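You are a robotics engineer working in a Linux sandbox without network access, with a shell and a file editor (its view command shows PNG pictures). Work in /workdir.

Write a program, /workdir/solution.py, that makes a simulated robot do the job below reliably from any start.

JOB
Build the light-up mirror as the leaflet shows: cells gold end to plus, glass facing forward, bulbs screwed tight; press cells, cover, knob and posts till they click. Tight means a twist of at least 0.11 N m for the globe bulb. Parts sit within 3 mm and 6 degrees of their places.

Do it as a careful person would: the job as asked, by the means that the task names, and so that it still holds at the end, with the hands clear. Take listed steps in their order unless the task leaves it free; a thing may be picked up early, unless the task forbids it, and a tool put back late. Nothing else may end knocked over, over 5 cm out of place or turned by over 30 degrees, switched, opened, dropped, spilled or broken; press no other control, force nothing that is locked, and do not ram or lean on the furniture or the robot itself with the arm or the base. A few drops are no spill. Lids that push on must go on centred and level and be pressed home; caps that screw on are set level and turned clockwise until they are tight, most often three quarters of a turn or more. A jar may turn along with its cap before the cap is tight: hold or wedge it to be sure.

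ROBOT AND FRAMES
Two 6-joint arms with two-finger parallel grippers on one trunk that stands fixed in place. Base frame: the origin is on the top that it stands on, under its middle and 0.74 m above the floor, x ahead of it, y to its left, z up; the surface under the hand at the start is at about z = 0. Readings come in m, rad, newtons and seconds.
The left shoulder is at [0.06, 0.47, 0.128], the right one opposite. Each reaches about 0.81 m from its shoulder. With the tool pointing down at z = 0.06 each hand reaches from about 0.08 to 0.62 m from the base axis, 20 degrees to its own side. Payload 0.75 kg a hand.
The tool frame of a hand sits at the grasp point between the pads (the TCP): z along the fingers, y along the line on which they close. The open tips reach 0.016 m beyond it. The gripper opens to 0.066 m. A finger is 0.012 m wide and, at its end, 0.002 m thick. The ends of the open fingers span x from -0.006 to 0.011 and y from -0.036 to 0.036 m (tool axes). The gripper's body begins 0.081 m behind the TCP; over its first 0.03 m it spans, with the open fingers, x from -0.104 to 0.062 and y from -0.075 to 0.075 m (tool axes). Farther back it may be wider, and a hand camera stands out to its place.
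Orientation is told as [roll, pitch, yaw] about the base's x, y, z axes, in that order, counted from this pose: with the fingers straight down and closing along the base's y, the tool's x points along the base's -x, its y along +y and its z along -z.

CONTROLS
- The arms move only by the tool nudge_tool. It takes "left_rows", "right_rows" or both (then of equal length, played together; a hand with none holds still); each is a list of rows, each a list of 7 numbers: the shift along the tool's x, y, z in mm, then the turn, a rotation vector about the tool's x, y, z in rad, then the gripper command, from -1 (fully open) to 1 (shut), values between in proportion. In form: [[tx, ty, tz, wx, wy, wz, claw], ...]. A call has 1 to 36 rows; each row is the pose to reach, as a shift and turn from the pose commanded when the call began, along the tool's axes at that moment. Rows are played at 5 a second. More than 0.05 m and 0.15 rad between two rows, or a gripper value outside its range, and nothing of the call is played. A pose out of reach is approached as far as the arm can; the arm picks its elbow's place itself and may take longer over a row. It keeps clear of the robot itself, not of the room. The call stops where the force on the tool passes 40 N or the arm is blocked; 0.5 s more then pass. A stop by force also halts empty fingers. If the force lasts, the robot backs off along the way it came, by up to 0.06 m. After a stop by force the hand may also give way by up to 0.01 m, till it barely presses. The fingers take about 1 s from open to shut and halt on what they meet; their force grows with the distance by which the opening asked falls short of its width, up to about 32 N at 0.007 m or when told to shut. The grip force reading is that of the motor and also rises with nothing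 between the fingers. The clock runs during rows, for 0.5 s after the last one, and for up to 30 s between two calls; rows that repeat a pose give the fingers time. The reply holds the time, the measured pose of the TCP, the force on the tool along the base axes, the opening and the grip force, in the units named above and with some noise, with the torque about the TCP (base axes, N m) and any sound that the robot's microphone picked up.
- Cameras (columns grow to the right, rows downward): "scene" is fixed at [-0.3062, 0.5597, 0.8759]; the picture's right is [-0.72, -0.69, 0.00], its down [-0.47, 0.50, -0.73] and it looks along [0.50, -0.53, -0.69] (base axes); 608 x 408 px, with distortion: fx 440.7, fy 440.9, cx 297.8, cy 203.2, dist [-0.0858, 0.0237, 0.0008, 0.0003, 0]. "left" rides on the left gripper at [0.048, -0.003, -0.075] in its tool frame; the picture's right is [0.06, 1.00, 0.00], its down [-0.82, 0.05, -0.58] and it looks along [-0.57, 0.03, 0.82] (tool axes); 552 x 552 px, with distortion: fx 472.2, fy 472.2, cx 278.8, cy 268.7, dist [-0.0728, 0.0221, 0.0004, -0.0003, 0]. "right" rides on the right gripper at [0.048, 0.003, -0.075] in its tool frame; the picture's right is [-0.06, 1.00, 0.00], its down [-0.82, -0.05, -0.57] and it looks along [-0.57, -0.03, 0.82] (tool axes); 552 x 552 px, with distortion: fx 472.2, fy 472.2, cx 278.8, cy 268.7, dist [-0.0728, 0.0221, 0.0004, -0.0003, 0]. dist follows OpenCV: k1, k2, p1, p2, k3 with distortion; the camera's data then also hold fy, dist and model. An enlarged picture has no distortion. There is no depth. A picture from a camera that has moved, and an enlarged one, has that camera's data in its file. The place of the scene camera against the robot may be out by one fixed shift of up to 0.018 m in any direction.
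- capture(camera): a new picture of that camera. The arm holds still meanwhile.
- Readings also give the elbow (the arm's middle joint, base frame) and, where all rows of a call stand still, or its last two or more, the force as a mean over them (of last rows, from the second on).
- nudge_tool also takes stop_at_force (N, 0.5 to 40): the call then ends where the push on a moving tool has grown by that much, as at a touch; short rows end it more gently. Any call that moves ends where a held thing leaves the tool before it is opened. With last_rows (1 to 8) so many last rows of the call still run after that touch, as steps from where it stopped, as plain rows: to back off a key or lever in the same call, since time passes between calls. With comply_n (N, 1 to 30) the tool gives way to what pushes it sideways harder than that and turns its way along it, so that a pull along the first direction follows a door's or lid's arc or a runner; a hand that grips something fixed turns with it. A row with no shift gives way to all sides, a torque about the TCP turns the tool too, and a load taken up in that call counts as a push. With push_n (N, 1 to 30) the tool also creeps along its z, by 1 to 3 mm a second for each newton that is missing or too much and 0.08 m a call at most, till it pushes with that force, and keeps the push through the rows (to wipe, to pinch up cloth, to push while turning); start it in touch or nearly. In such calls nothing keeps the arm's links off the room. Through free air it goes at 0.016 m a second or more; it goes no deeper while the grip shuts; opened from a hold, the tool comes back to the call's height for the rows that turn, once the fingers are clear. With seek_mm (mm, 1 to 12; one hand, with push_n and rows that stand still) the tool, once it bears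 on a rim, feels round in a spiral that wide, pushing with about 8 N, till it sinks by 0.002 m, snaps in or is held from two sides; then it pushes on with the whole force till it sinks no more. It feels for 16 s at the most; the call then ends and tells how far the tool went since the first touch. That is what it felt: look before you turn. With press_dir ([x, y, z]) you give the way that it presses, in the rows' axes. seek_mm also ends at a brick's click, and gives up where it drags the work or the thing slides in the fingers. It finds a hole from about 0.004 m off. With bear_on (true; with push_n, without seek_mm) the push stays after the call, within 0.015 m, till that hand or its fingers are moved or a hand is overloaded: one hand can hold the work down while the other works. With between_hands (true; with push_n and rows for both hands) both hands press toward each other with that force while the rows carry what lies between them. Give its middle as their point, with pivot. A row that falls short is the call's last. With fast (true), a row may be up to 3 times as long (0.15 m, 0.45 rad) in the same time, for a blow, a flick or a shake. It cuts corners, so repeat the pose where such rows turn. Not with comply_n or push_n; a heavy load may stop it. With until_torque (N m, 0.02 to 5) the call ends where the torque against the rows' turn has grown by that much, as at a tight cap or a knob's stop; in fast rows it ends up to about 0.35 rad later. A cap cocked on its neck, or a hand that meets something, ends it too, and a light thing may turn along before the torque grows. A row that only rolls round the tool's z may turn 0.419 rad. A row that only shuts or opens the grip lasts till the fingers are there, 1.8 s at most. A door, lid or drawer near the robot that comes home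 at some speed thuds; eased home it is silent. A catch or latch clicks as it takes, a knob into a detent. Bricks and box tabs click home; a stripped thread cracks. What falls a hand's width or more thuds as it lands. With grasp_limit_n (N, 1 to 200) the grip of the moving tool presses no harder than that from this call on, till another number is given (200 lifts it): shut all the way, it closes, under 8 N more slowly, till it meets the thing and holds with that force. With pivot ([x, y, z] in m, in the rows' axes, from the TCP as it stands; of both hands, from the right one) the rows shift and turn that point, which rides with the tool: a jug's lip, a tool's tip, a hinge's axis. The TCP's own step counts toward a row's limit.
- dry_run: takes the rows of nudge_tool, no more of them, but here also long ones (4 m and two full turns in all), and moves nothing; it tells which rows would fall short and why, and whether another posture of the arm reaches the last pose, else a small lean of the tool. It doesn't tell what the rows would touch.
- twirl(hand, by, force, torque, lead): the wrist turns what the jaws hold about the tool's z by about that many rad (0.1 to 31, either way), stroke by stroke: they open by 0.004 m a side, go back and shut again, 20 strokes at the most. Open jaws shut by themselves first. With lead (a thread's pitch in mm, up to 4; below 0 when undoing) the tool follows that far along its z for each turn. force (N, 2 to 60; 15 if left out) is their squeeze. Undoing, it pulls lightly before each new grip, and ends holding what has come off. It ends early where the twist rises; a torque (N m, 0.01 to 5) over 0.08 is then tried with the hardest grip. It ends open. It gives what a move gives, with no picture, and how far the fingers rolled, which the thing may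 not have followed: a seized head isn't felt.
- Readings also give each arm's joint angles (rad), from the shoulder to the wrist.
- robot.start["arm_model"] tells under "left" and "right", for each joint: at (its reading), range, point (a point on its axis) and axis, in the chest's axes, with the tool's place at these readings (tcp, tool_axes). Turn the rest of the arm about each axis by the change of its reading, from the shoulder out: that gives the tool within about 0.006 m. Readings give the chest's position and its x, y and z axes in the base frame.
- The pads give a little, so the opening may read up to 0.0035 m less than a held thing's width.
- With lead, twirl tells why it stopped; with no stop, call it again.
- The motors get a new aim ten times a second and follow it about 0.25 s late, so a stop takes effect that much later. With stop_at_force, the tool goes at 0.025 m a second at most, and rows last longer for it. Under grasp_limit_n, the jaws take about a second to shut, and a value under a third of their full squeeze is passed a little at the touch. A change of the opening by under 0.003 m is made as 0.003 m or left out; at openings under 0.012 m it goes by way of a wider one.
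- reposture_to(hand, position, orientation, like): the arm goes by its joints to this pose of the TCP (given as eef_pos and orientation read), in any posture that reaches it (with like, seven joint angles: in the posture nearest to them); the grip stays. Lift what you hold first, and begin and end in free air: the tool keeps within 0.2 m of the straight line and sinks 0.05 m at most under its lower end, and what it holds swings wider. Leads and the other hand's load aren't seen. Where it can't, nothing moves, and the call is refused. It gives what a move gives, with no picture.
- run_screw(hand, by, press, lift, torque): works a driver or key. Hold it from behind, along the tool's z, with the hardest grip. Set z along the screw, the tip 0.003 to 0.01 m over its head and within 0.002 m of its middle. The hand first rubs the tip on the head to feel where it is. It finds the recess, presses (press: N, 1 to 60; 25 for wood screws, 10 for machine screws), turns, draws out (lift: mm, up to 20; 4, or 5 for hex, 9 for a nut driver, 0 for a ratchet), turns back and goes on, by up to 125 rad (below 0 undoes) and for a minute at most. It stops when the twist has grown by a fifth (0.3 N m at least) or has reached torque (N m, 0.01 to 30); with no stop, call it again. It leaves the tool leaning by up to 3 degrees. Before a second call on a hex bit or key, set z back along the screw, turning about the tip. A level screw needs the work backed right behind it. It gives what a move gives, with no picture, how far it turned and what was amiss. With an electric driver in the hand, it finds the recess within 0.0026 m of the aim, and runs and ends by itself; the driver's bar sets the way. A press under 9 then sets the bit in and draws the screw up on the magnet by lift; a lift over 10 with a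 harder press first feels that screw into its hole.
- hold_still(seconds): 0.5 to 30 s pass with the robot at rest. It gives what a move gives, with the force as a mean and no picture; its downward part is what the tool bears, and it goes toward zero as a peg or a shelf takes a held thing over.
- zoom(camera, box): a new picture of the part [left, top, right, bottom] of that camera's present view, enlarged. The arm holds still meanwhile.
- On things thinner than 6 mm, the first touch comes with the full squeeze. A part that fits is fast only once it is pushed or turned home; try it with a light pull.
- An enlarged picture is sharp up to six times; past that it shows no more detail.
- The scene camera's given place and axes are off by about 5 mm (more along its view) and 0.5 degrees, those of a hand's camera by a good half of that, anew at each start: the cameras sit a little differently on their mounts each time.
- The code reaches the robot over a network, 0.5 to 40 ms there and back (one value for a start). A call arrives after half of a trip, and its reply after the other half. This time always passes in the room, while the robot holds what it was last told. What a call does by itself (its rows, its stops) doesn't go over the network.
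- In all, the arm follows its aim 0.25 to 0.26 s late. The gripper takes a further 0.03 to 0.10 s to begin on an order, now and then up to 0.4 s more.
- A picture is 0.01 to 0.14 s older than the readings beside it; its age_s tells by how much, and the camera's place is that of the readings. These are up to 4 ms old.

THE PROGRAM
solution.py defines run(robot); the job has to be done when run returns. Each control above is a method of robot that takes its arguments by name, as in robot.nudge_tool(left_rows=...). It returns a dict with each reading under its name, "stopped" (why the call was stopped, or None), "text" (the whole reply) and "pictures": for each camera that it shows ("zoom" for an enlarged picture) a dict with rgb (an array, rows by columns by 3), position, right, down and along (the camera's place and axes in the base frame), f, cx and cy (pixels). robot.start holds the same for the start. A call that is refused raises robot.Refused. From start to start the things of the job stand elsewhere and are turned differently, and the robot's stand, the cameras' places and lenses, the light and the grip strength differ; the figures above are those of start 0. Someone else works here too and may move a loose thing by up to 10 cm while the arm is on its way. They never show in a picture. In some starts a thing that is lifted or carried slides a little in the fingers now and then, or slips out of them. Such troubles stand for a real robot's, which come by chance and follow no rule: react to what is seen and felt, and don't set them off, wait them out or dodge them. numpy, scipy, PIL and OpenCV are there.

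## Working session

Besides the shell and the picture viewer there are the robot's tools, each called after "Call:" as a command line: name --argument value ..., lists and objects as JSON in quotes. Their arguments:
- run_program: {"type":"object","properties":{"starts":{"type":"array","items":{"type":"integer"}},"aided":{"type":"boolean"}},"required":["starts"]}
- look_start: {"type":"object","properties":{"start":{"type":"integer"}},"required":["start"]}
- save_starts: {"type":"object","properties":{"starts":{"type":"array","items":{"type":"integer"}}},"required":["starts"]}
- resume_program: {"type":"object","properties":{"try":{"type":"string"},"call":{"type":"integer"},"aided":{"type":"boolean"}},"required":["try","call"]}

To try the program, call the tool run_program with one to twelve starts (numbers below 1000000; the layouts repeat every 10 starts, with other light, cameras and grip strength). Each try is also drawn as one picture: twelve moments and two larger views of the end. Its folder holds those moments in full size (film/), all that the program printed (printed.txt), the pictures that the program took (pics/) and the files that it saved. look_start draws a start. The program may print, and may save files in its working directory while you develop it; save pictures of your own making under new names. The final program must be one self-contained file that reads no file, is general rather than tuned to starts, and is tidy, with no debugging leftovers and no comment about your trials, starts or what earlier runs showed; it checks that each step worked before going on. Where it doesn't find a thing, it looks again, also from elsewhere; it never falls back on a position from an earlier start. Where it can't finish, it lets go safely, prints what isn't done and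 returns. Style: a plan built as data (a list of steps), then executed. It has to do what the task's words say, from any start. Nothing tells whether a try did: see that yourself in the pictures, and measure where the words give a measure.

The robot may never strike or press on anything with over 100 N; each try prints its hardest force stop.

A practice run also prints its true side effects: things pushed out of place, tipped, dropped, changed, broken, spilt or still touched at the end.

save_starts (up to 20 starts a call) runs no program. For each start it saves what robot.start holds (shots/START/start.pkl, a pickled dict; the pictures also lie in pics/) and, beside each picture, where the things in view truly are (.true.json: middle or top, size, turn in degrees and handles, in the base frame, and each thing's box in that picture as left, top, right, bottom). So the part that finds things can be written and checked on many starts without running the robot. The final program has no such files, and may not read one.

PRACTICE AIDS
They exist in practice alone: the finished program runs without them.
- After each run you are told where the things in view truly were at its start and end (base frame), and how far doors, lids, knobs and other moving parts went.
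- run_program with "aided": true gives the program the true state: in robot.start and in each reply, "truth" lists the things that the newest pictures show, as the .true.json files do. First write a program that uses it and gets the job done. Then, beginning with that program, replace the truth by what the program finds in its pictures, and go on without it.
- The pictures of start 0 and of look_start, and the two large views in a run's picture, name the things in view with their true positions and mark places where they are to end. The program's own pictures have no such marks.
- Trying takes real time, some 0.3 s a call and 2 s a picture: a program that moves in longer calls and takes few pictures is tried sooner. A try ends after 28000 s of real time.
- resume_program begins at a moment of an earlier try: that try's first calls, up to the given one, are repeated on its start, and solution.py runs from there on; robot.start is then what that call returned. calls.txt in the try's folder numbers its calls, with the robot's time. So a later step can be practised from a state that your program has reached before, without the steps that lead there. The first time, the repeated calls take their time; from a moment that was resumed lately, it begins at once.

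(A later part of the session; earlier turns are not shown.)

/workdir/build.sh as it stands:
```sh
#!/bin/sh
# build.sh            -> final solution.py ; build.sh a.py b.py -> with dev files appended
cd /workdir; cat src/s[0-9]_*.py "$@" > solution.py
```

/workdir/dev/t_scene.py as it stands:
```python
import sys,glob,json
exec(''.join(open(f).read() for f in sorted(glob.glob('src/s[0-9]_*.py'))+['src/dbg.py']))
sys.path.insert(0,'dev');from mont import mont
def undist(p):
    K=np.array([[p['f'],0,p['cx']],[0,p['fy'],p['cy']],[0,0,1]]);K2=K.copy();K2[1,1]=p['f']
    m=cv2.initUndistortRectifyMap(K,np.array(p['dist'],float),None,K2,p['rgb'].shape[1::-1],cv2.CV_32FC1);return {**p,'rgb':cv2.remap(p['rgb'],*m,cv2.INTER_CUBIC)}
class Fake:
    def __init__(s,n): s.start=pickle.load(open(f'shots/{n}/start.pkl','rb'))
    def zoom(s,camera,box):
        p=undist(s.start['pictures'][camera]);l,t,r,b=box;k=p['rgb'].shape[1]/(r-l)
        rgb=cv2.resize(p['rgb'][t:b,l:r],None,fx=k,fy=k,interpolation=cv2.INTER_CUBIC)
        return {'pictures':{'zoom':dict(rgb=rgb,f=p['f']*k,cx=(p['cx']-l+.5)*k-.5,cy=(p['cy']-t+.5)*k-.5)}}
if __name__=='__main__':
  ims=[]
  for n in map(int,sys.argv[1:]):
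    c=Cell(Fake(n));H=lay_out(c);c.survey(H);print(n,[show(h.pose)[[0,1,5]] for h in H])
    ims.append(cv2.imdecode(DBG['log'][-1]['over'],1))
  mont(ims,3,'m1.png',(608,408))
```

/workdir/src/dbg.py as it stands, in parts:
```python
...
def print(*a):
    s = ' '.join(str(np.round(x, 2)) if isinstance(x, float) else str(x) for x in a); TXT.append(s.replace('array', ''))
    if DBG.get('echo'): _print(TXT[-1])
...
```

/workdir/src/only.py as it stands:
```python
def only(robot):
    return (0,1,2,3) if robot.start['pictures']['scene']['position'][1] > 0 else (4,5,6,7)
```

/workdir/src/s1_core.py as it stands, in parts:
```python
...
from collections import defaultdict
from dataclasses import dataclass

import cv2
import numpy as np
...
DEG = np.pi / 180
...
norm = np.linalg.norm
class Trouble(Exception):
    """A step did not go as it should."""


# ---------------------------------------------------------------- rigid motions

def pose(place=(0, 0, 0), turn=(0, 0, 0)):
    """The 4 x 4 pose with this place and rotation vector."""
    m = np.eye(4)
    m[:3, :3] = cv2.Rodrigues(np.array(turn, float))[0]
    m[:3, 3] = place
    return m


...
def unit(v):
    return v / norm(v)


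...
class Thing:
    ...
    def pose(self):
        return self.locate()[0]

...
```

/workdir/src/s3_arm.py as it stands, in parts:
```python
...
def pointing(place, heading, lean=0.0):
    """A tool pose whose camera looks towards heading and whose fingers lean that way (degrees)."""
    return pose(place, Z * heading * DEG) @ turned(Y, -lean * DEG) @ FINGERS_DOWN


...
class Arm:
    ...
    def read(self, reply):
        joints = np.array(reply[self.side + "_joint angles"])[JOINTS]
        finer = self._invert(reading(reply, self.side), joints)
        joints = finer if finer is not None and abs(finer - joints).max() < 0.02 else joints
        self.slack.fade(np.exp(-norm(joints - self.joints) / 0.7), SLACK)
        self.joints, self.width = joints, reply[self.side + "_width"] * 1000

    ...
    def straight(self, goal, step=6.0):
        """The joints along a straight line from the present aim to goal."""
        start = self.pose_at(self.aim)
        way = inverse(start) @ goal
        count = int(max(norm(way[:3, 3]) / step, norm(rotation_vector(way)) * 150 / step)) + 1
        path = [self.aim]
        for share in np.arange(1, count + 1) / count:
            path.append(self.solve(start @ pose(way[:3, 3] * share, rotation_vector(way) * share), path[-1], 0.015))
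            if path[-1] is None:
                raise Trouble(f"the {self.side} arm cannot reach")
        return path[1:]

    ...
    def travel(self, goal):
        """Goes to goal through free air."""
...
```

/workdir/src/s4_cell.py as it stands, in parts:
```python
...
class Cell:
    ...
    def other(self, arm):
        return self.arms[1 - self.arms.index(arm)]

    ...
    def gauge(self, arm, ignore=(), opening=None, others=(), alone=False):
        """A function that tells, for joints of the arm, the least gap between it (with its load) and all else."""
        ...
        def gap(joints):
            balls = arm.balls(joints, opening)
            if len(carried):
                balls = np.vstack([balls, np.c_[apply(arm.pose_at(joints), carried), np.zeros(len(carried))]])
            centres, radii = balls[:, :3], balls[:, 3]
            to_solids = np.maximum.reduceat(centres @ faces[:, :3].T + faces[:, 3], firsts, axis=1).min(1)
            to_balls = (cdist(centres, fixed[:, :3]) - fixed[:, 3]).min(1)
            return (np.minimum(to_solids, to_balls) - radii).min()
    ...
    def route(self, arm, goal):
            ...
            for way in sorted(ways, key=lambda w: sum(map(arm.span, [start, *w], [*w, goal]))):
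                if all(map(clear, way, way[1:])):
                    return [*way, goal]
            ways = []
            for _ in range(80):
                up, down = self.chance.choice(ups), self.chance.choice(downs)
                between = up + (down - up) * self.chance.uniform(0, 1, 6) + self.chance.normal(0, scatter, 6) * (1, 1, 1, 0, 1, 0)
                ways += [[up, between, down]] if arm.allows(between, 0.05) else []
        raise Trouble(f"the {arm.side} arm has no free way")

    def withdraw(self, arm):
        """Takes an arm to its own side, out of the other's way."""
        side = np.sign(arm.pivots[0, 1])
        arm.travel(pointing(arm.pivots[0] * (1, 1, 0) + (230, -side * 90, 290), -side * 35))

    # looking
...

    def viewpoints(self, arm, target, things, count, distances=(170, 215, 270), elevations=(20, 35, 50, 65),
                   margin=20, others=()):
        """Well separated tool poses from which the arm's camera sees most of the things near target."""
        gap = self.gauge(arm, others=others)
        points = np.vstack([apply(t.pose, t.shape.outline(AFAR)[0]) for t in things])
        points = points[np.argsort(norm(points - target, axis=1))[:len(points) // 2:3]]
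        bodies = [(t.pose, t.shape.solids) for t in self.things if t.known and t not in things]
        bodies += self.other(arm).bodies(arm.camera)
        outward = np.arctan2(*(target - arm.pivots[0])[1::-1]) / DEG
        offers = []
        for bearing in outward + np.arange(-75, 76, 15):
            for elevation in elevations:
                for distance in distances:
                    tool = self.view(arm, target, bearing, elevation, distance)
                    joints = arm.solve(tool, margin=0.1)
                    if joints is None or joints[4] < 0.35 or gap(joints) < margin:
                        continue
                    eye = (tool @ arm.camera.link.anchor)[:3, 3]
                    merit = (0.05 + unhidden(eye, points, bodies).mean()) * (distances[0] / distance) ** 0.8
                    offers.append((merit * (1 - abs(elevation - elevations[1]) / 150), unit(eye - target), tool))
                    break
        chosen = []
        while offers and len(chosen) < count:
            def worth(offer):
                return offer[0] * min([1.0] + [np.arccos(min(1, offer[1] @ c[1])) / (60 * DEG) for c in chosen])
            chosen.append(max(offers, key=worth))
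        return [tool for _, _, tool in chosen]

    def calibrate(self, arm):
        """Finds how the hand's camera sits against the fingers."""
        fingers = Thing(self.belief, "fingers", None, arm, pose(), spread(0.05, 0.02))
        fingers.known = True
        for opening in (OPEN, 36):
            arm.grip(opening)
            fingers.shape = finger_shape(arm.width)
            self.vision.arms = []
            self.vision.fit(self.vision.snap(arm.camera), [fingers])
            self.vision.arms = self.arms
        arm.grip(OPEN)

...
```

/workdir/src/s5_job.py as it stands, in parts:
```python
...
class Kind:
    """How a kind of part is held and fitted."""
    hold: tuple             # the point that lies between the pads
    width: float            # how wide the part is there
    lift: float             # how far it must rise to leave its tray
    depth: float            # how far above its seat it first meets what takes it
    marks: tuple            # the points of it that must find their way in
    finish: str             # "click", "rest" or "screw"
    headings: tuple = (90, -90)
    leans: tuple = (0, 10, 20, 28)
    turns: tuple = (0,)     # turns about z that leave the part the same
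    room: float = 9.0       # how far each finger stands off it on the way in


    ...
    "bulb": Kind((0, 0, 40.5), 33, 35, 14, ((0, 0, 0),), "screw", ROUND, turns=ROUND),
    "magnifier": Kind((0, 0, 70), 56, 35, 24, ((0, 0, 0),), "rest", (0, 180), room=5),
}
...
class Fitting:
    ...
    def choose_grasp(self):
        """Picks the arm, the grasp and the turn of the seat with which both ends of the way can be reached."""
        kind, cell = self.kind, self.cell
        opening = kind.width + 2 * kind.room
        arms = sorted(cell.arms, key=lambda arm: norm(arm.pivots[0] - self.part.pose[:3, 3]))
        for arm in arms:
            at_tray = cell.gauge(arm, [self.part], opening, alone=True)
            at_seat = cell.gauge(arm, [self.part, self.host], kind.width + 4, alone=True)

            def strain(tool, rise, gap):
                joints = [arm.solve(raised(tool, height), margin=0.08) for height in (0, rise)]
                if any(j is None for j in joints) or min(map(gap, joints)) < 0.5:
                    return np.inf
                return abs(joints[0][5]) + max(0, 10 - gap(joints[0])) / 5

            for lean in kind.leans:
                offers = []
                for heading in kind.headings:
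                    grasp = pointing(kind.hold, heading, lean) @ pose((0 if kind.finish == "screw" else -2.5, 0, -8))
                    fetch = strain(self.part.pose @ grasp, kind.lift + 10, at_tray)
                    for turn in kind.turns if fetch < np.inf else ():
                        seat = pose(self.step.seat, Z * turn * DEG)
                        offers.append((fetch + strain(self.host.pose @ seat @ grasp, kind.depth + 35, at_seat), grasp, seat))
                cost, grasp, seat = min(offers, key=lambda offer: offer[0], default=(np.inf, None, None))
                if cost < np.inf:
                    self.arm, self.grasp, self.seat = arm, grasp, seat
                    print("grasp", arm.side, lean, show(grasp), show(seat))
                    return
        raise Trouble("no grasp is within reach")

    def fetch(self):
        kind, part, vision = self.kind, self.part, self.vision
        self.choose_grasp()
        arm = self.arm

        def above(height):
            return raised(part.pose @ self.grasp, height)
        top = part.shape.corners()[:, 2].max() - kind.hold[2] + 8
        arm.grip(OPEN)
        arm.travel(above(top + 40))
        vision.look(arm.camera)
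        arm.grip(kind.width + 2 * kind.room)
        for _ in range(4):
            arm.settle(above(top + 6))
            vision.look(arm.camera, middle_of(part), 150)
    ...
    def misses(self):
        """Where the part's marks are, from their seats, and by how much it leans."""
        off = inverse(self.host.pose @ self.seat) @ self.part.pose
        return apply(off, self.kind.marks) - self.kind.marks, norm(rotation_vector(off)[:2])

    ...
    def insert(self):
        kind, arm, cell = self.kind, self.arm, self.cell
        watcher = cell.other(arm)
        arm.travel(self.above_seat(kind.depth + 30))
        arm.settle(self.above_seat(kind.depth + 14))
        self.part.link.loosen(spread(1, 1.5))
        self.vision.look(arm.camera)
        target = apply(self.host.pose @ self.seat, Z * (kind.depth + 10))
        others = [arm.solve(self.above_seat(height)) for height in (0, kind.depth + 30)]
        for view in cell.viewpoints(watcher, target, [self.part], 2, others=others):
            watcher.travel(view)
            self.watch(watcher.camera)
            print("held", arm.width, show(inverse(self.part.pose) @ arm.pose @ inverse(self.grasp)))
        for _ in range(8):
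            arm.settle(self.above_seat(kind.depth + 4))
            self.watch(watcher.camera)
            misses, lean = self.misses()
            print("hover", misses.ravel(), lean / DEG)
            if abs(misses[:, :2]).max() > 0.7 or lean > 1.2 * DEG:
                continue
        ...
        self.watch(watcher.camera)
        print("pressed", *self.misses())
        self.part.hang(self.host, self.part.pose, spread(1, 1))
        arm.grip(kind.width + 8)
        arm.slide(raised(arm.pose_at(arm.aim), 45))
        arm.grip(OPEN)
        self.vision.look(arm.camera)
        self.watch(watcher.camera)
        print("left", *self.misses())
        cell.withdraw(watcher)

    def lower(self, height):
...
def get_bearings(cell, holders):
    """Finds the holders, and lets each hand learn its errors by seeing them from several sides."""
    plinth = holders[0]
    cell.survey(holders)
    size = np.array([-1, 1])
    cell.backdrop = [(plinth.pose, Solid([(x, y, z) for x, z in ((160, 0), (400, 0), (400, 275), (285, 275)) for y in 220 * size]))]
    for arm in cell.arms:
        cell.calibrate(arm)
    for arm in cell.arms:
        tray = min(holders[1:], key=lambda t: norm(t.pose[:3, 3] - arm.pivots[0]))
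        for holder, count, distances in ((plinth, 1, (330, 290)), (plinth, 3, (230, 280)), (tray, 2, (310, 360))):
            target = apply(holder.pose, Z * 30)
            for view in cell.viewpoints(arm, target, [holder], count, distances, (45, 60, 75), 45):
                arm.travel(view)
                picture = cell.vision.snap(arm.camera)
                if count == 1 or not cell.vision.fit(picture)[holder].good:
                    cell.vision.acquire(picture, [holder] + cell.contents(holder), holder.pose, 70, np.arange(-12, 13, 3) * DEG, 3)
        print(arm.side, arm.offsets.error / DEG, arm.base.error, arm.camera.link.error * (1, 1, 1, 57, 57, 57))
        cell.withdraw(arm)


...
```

```bash
cd /workdir; python - <<'E'
s=open('src/s4_cell.py').read()
a=s.index("    def viewpoints(");b=s.index("        gap = self.gauge(arm, others=others)")
s=s[:a]+'''    def tour(self, arm, target, things, count, distances=(170, 215, 270), elevations=(20, 35, 50, 65), margin=22, others=()):
        """Takes the arm to well separated places from which it sees most of the things near target, and yields at each."""
'''+s[b:]
s=s.replace("""                    if joints is None or joints[4] < 0.35 or gap(joints) < margin:
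                        continue
""","""                    room = 0 if joints is None or joints[4] < 0.35 else gap(joints)
                    if room < margin:
                        continue
""").replace("""                    offers.append((merit * (1 - abs(elevation - elevations[1]) / 150), unit(eye - target), tool))
""","""                    merit *= (1 - abs(elevation - elevations[1]) / 150) * min(1, room / 50) ** 0.4
                    offers.append((merit, unit(eye - target), tool))
""")
a=s.index("        chosen = []\n");b=s.index("    def calibrate")
s=s[:a]+'''        seen = []
        while offers and len(seen) < count:
            offers.sort(key=lambda offer: offer[0] * min([1.0] + [norm(offer[1] - direction) for direction in seen]))
            _, direction, tool = offers.pop()
            try:
                arm.travel(tool)
            except NoWay:
                continue
            seen.append(direction)
            yield

'''+s[b:]
s=s.replace('raise Trouble(f"the {arm.side} arm has no free way")','raise NoWay(f"the {arm.side} arm has no free way")')
s=s.replace("""        arm.travel(pointing(arm.pivots[0] * (1, 1, 0) + (230, -side * 90, 290), -side * 35))
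""","""        rest = pointing(arm.pivots[0] * (1, 1, 0) + (230, -side * 90, 290), -side * 35)
        if norm(arm.pose[:3, 3] - rest[:3, 3]) > 40:
            arm.travel(rest)
""")
open('src/s4_cell.py','w').write(s)
s=open('src/s1_core.py').read()
s=s.replace('''    """A step did not go as it should."""
''','''    """A step did not go as it should."""


class NoWay(Trouble):
    """An arm cannot get to where it should."""
''')
open('src/s1_core.py','w').write(s)
s=open('src/s3_arm.py').read()
s=s.replace('raise Trouble(f"the {self.side} arm cannot reach")','raise NoWay(f"the {self.side} arm cannot reach")')
open('src/s3_arm.py','w').write(s)
s=open('src/s5_job.py').read()
s=s.replace("""        for view in cell.viewpoints(watcher, target, [self.part], 2, others=others):
            watcher.travel(view)
""","""        for _ in cell.tour(watcher, target, [self.part], 2, others=others):
""").replace("""            for view in cell.viewpoints(arm, target, [holder], count, distances, (45, 60, 75), 45):
                arm.travel(view)
""","""            for _ in cell.tour(arm, target, [holder], count, distances, (45, 60, 75), 45):
""").replace("""        print("left", *self.misses())
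        cell.withdraw(watcher)
""","""        print("left", *self.misses())
""").replace("""        arm = self.arm

        def above(height):""","""        arm = self.arm
        self.cell.withdraw(self.cell.other(arm))

        def above(height):""")
open('src/s5_job.py','w').write(s)
E
export OMP_NUM_THREADS=1 OPENBLAS_NUM_THREADS=1; python dev/t_fake.py 0 0 5; tail -8 /tmp/dbg.txt | cut -c1-200
```

```text
real 21 pics 0
0 782.5 ['right 0', 'right 0', 'right 0', 'right 0', 'left 20', 'left 0', 'left 18', 'left 0', 'right 28', 'right 10', 'right 0', 'right 0', 'left 20']
EXC 12magnifier Trouble('no grasp is within reach')
real 22 pics 0
5 736.3 ['right 0', 'right 0', 'right 0', 'right 0', 'left 20', 'left 0', 'left 18', 'left 0', 'right 28', 'right 10', 'right 0', 'right 0']
== 12 magnifier 736.3
Traceback (most recent call last):
  File "<string>", line 1442, in run
  File "<string>", line 1387, in run
  File "<string>", line 1254, in fetch
  File "<string>", line 1250, in choose_grasp
Trouble: no grasp is within reach
```

```bash
cd /workdir; python - <<'E'
s=open('src/s5_job.py').read()
s=s.replace("""    turns: tuple = (0,)     # turns""","""    sways: tuple = (0,)     # turns of the grasp about the part's x
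    turns: tuple = (0,)     # turns""")
s=s.replace("""(0, 180), room=5),""","""(0, 180), (0, -15, 15, -25, 25), (0, -15, 15, -25, 25), room=5),""")
s=s.replace("""            for lean in kind.leans:
""","""            for lean, sway in product(kind.leans, kind.sways):
""").replace("grasp = pointing(kind.hold, heading, lean) @ pose(","grasp = pose(kind.hold, X * sway * DEG) @ pointing((0, 0, 0), heading, lean) @ pose(").replace('arm.side, lean, show','arm.side, f"{lean}/{sway}", show')
open('src/s5_job.py','w').write(s)
s=open('src/s1_core.py').read()
s=s.replace("from dataclasses import dataclass\n","from dataclasses import dataclass\nfrom itertools import product\n")
open('src/s1_core.py','w').write(s)
E
export OMP_NUM_THREADS=1 OPENBLAS_NUM_THREADS=1; python dev/t_fake.py 1 1 5 & python dev/t_fake.py 1 2 9; wait; sh build.sh src/dbg.py src/only.py
```

```text
real 20 pics 0
1 784.0 ['right 0/0', 'right 0/0', 'right 0/0', 'right 0/0', 'left 20/0', 'left 0/0', 'left 18/0', 'left 0/0', 'right 28/0', 'right 10/0', 'right 0/0', 'right 0/0', 'left -15/0']
real 24 pics 0
5 791.0 ['right 0/0', 'right 0/0', 'right 0/0', 'right 0/0', 'left 20/0', 'left 0/0', 'left 18/0', 'left 0/0', 'right 28/0', 'right 10/0', 'right 0/0', 'right 0/0', 'left -15/0']
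real 24 pics 0
2 776.4 ['right 0/0', 'right 0/0', 'right 0/0', 'right 0/0', 'left 20/0', 'left 0/0', 'left 18/0', 'left 0/0', 'right 28/0', 'right 10/0', 'right 0/0', 'right 0/0', 'left -15/0']
real 22 pics 0
9 778.8 ['right 0/0', 'right 0/0', 'right 0/0', 'right 0/0', 'left 20/0', 'left 0/0', 'left 18/0', 'left 0/0', 'right 28/0', 'right 10/0', 'right 0/0', 'right 0/0', 'left -15/0']
```

Call:
run_program --starts '[0,2]'

```text
start 0: the program ran to its end; ended at 425 s after 243 calls; force stops 0; side effects: none; picture: runs/011_start0/film.png
truly, at the start (base frame, m): mirror panel middle [0.176, 0.325, 0.066], turned -6.0 degrees; bulb rail middle [0.163, 0.202, 0.04], turned -6.0 degrees; round magnifier middle [0.17, 0.264, 0.055], turned -6.0 degrees; blue cell middle [0.153, -0.197, 0.031], turned -90.0 degrees; blue cell middle [0.153, -0.283, 0.031], turned -90.0 degrees; battery cover middle [0.079, -0.205, 0.033], turned -90.0 degrees; dimmer knob middle [0.079, -0.295, 0.031], turned -90.0 degrees; grooved post middle [0.085, 0.272, 0.084], turned -96.0 degrees; grooved post middle [0.254, 0.255, 0.084], turned -96.0 degrees; globe bulb middle [0.212, -0.2, 0.035], turned -90.0 degrees; globe bulb middle [0.212, -0.28, 0.035], turned -90.0 degrees; globe bulb middle [0.272, -0.2, 0.035], turned -90.0 degrees; globe bulb middle [0.272, -0.28, 0.035], turned -90.0 degrees; frame holder middle [0.17, 0.264, 0.012], turned -96.0 degrees; bulb holder middle [0.167, -0.24, 0.014], turned -90.0 degrees
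truly, at the end (base frame, m): mirror panel middle [0.176, 0.325, 0.066], turned -6.0 degrees; bulb rail middle [0.163, 0.202, 0.04], turned -6.0 degrees; round magnifier middle [0.17, 0.264, 0.055], turned -6.0 degrees; battery cover middle [0.15, 0.062, 0.035], turned -90.0 degrees; dimmer knob middle [0.146, -0.03, 0.039], turned -90.0 degrees; grooved post middle [0.085, 0.272, 0.084], turned -96.0 degrees; grooved post middle [0.254, 0.255, 0.084], turned -96.0 degrees; globe bulb middle [0.212, -0.2, 0.035], turned -90.0 degrees; globe bulb middle [0.212, -0.28, 0.035], turned -90.0 degrees; globe bulb middle [0.272, -0.28, 0.035], turned -90.0 degrees; mirror plinth middle [0.176, 0.0, 0.021], turned -90.0 degrees; mirror leaflet middle [0.434, 0.016, 0.133], turned -93.0 degrees; bulb holder middle [0.167, -0.24, 0.014], turned -90.0 degrees; frame holder middle [0.17, 0.264, 0.012], turned -96.0 degrees
real 572 pics 123

start 2: the program ran to its end; ended at 193 s after 91 calls; force stops 0; side effects: mirror post1 is still touched; picture: runs/011_start2/film.png
truly, at the start (base frame, m): mirror panel middle [0.184, 0.314, 0.066], turned -6.0 degrees; bulb rail middle [0.171, 0.19, 0.04], turned -6.0 degrees; round magnifier middle [0.178, 0.252, 0.055], turned -6.0 degrees; blue cell middle [0.166, -0.229, 0.031], turned -90.0 degrees; blue cell middle [0.165, -0.315, 0.031], turned -90.0 degrees; battery cover middle [0.091, -0.237, 0.033], turned -90.0 degrees; dimmer knob middle [0.091, -0.327, 0.031], turned -90.0 degrees; grooved post middle [0.093, 0.261, 0.084], turned -96.0 degrees; grooved post middle [0.262, 0.243, 0.084], turned -96.0 degrees; globe bulb middle [0.224, -0.233, 0.035], turned -90.0 degrees; globe bulb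 middle [0.224, -0.313, 0.035], turned -90.0 degrees; globe bulb middle [0.284, -0.233, 0.035], turned -90.0 degrees; globe bulb middle [0.284, -0.313, 0.035], turned -90.0 degrees; bulb holder middle [0.179, -0.272, 0.014], turned -90.0 degrees; frame holder middle [0.178, 0.252, 0.012], turned -96.0 degrees
truly, at the end (base frame, m): mirror panel middle [0.184, 0.314, 0.066], turned -6.0 degrees; bulb rail middle [0.171, 0.19, 0.04], turned -6.0 degrees; round magnifier middle [0.178, 0.252, 0.055], turned -6.0 degrees; blue cell middle [0.166, -0.229, 0.031], turned -90.0 degrees; blue cell middle [0.165, -0.315, 0.031], turned -90.0 degrees; battery cover middle [0.11, -0.26, 0.033], turned -90.0 degrees; dimmer knob middle [0.091, -0.327, 0.031], turned -90.0 degrees; grooved post middle [0.093, 0.261, 0.084], turned -96.0 degrees; grooved post middle [0.221, -0.102, 0.112], turned -90.0 degrees; globe bulb middle [0.224, -0.233, 0.035], turned -90.0 degrees; globe bulb middle [0.224, -0.313, 0.035], turned -90.0 degrees; globe bulb middle [0.284, -0.233, 0.035], turned -90.0 degrees; globe bulb middle [0.284, -0.313, 0.035], turned -90.0 degrees; bulb holder middle [0.179, -0.272, 0.014], turned -90.0 degrees; mirror plinth middle [0.176, 0.0, 0.021], turned -90.0 degrees; mirror leaflet middle [0.446, 0.0, 0.133], turned -90.0 degrees
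EXC 4post Trouble('it would not go in')
real 236 pics 47
```

```bash
cd /workdir; ls; ls src dev runs; wc -l src/*.py
```

```text
build.sh
dev
m1.png
m2.png
pics
runs
shots
solution.py
src
start0
dev:
M004.pkl
M004b.pkl
S004.pkl
bundle.py
fing.py
fr1.py
fr2.py
fr3.py
geo_fing.py
geo_plinth.py
geo_plinth2.py
kin.py
kin1.pkl
kin1.py
kin2.py
kin3.py
kin4.py
lib0.py
lib1.py
log009.pkl
meas.py
mont.py
r003
r004
r005_0
r005_1
r005_2
reach.py
stitch.py
t_fake.py
t_scene.py
vis.py

runs:
002_start7
003_start0
004_start3
005_start0
005_start1
005_start2
006_start2
006_start4
007_start2
008_start2
009_start2
010_start0
010_start2
011_start0
011_start2

src:
dbg.py
only.py
s1_core.py
s2_kit.py
s3_arm.py
s4_cell.py
s5_job.py
   56 src/dbg.py
    2 src/only.py
  581 src/s1_core.py
  140 src/s2_kit.py
  242 src/s3_arm.py
  168 src/s4_cell.py
  259 src/s5_job.py
 1448 total
```

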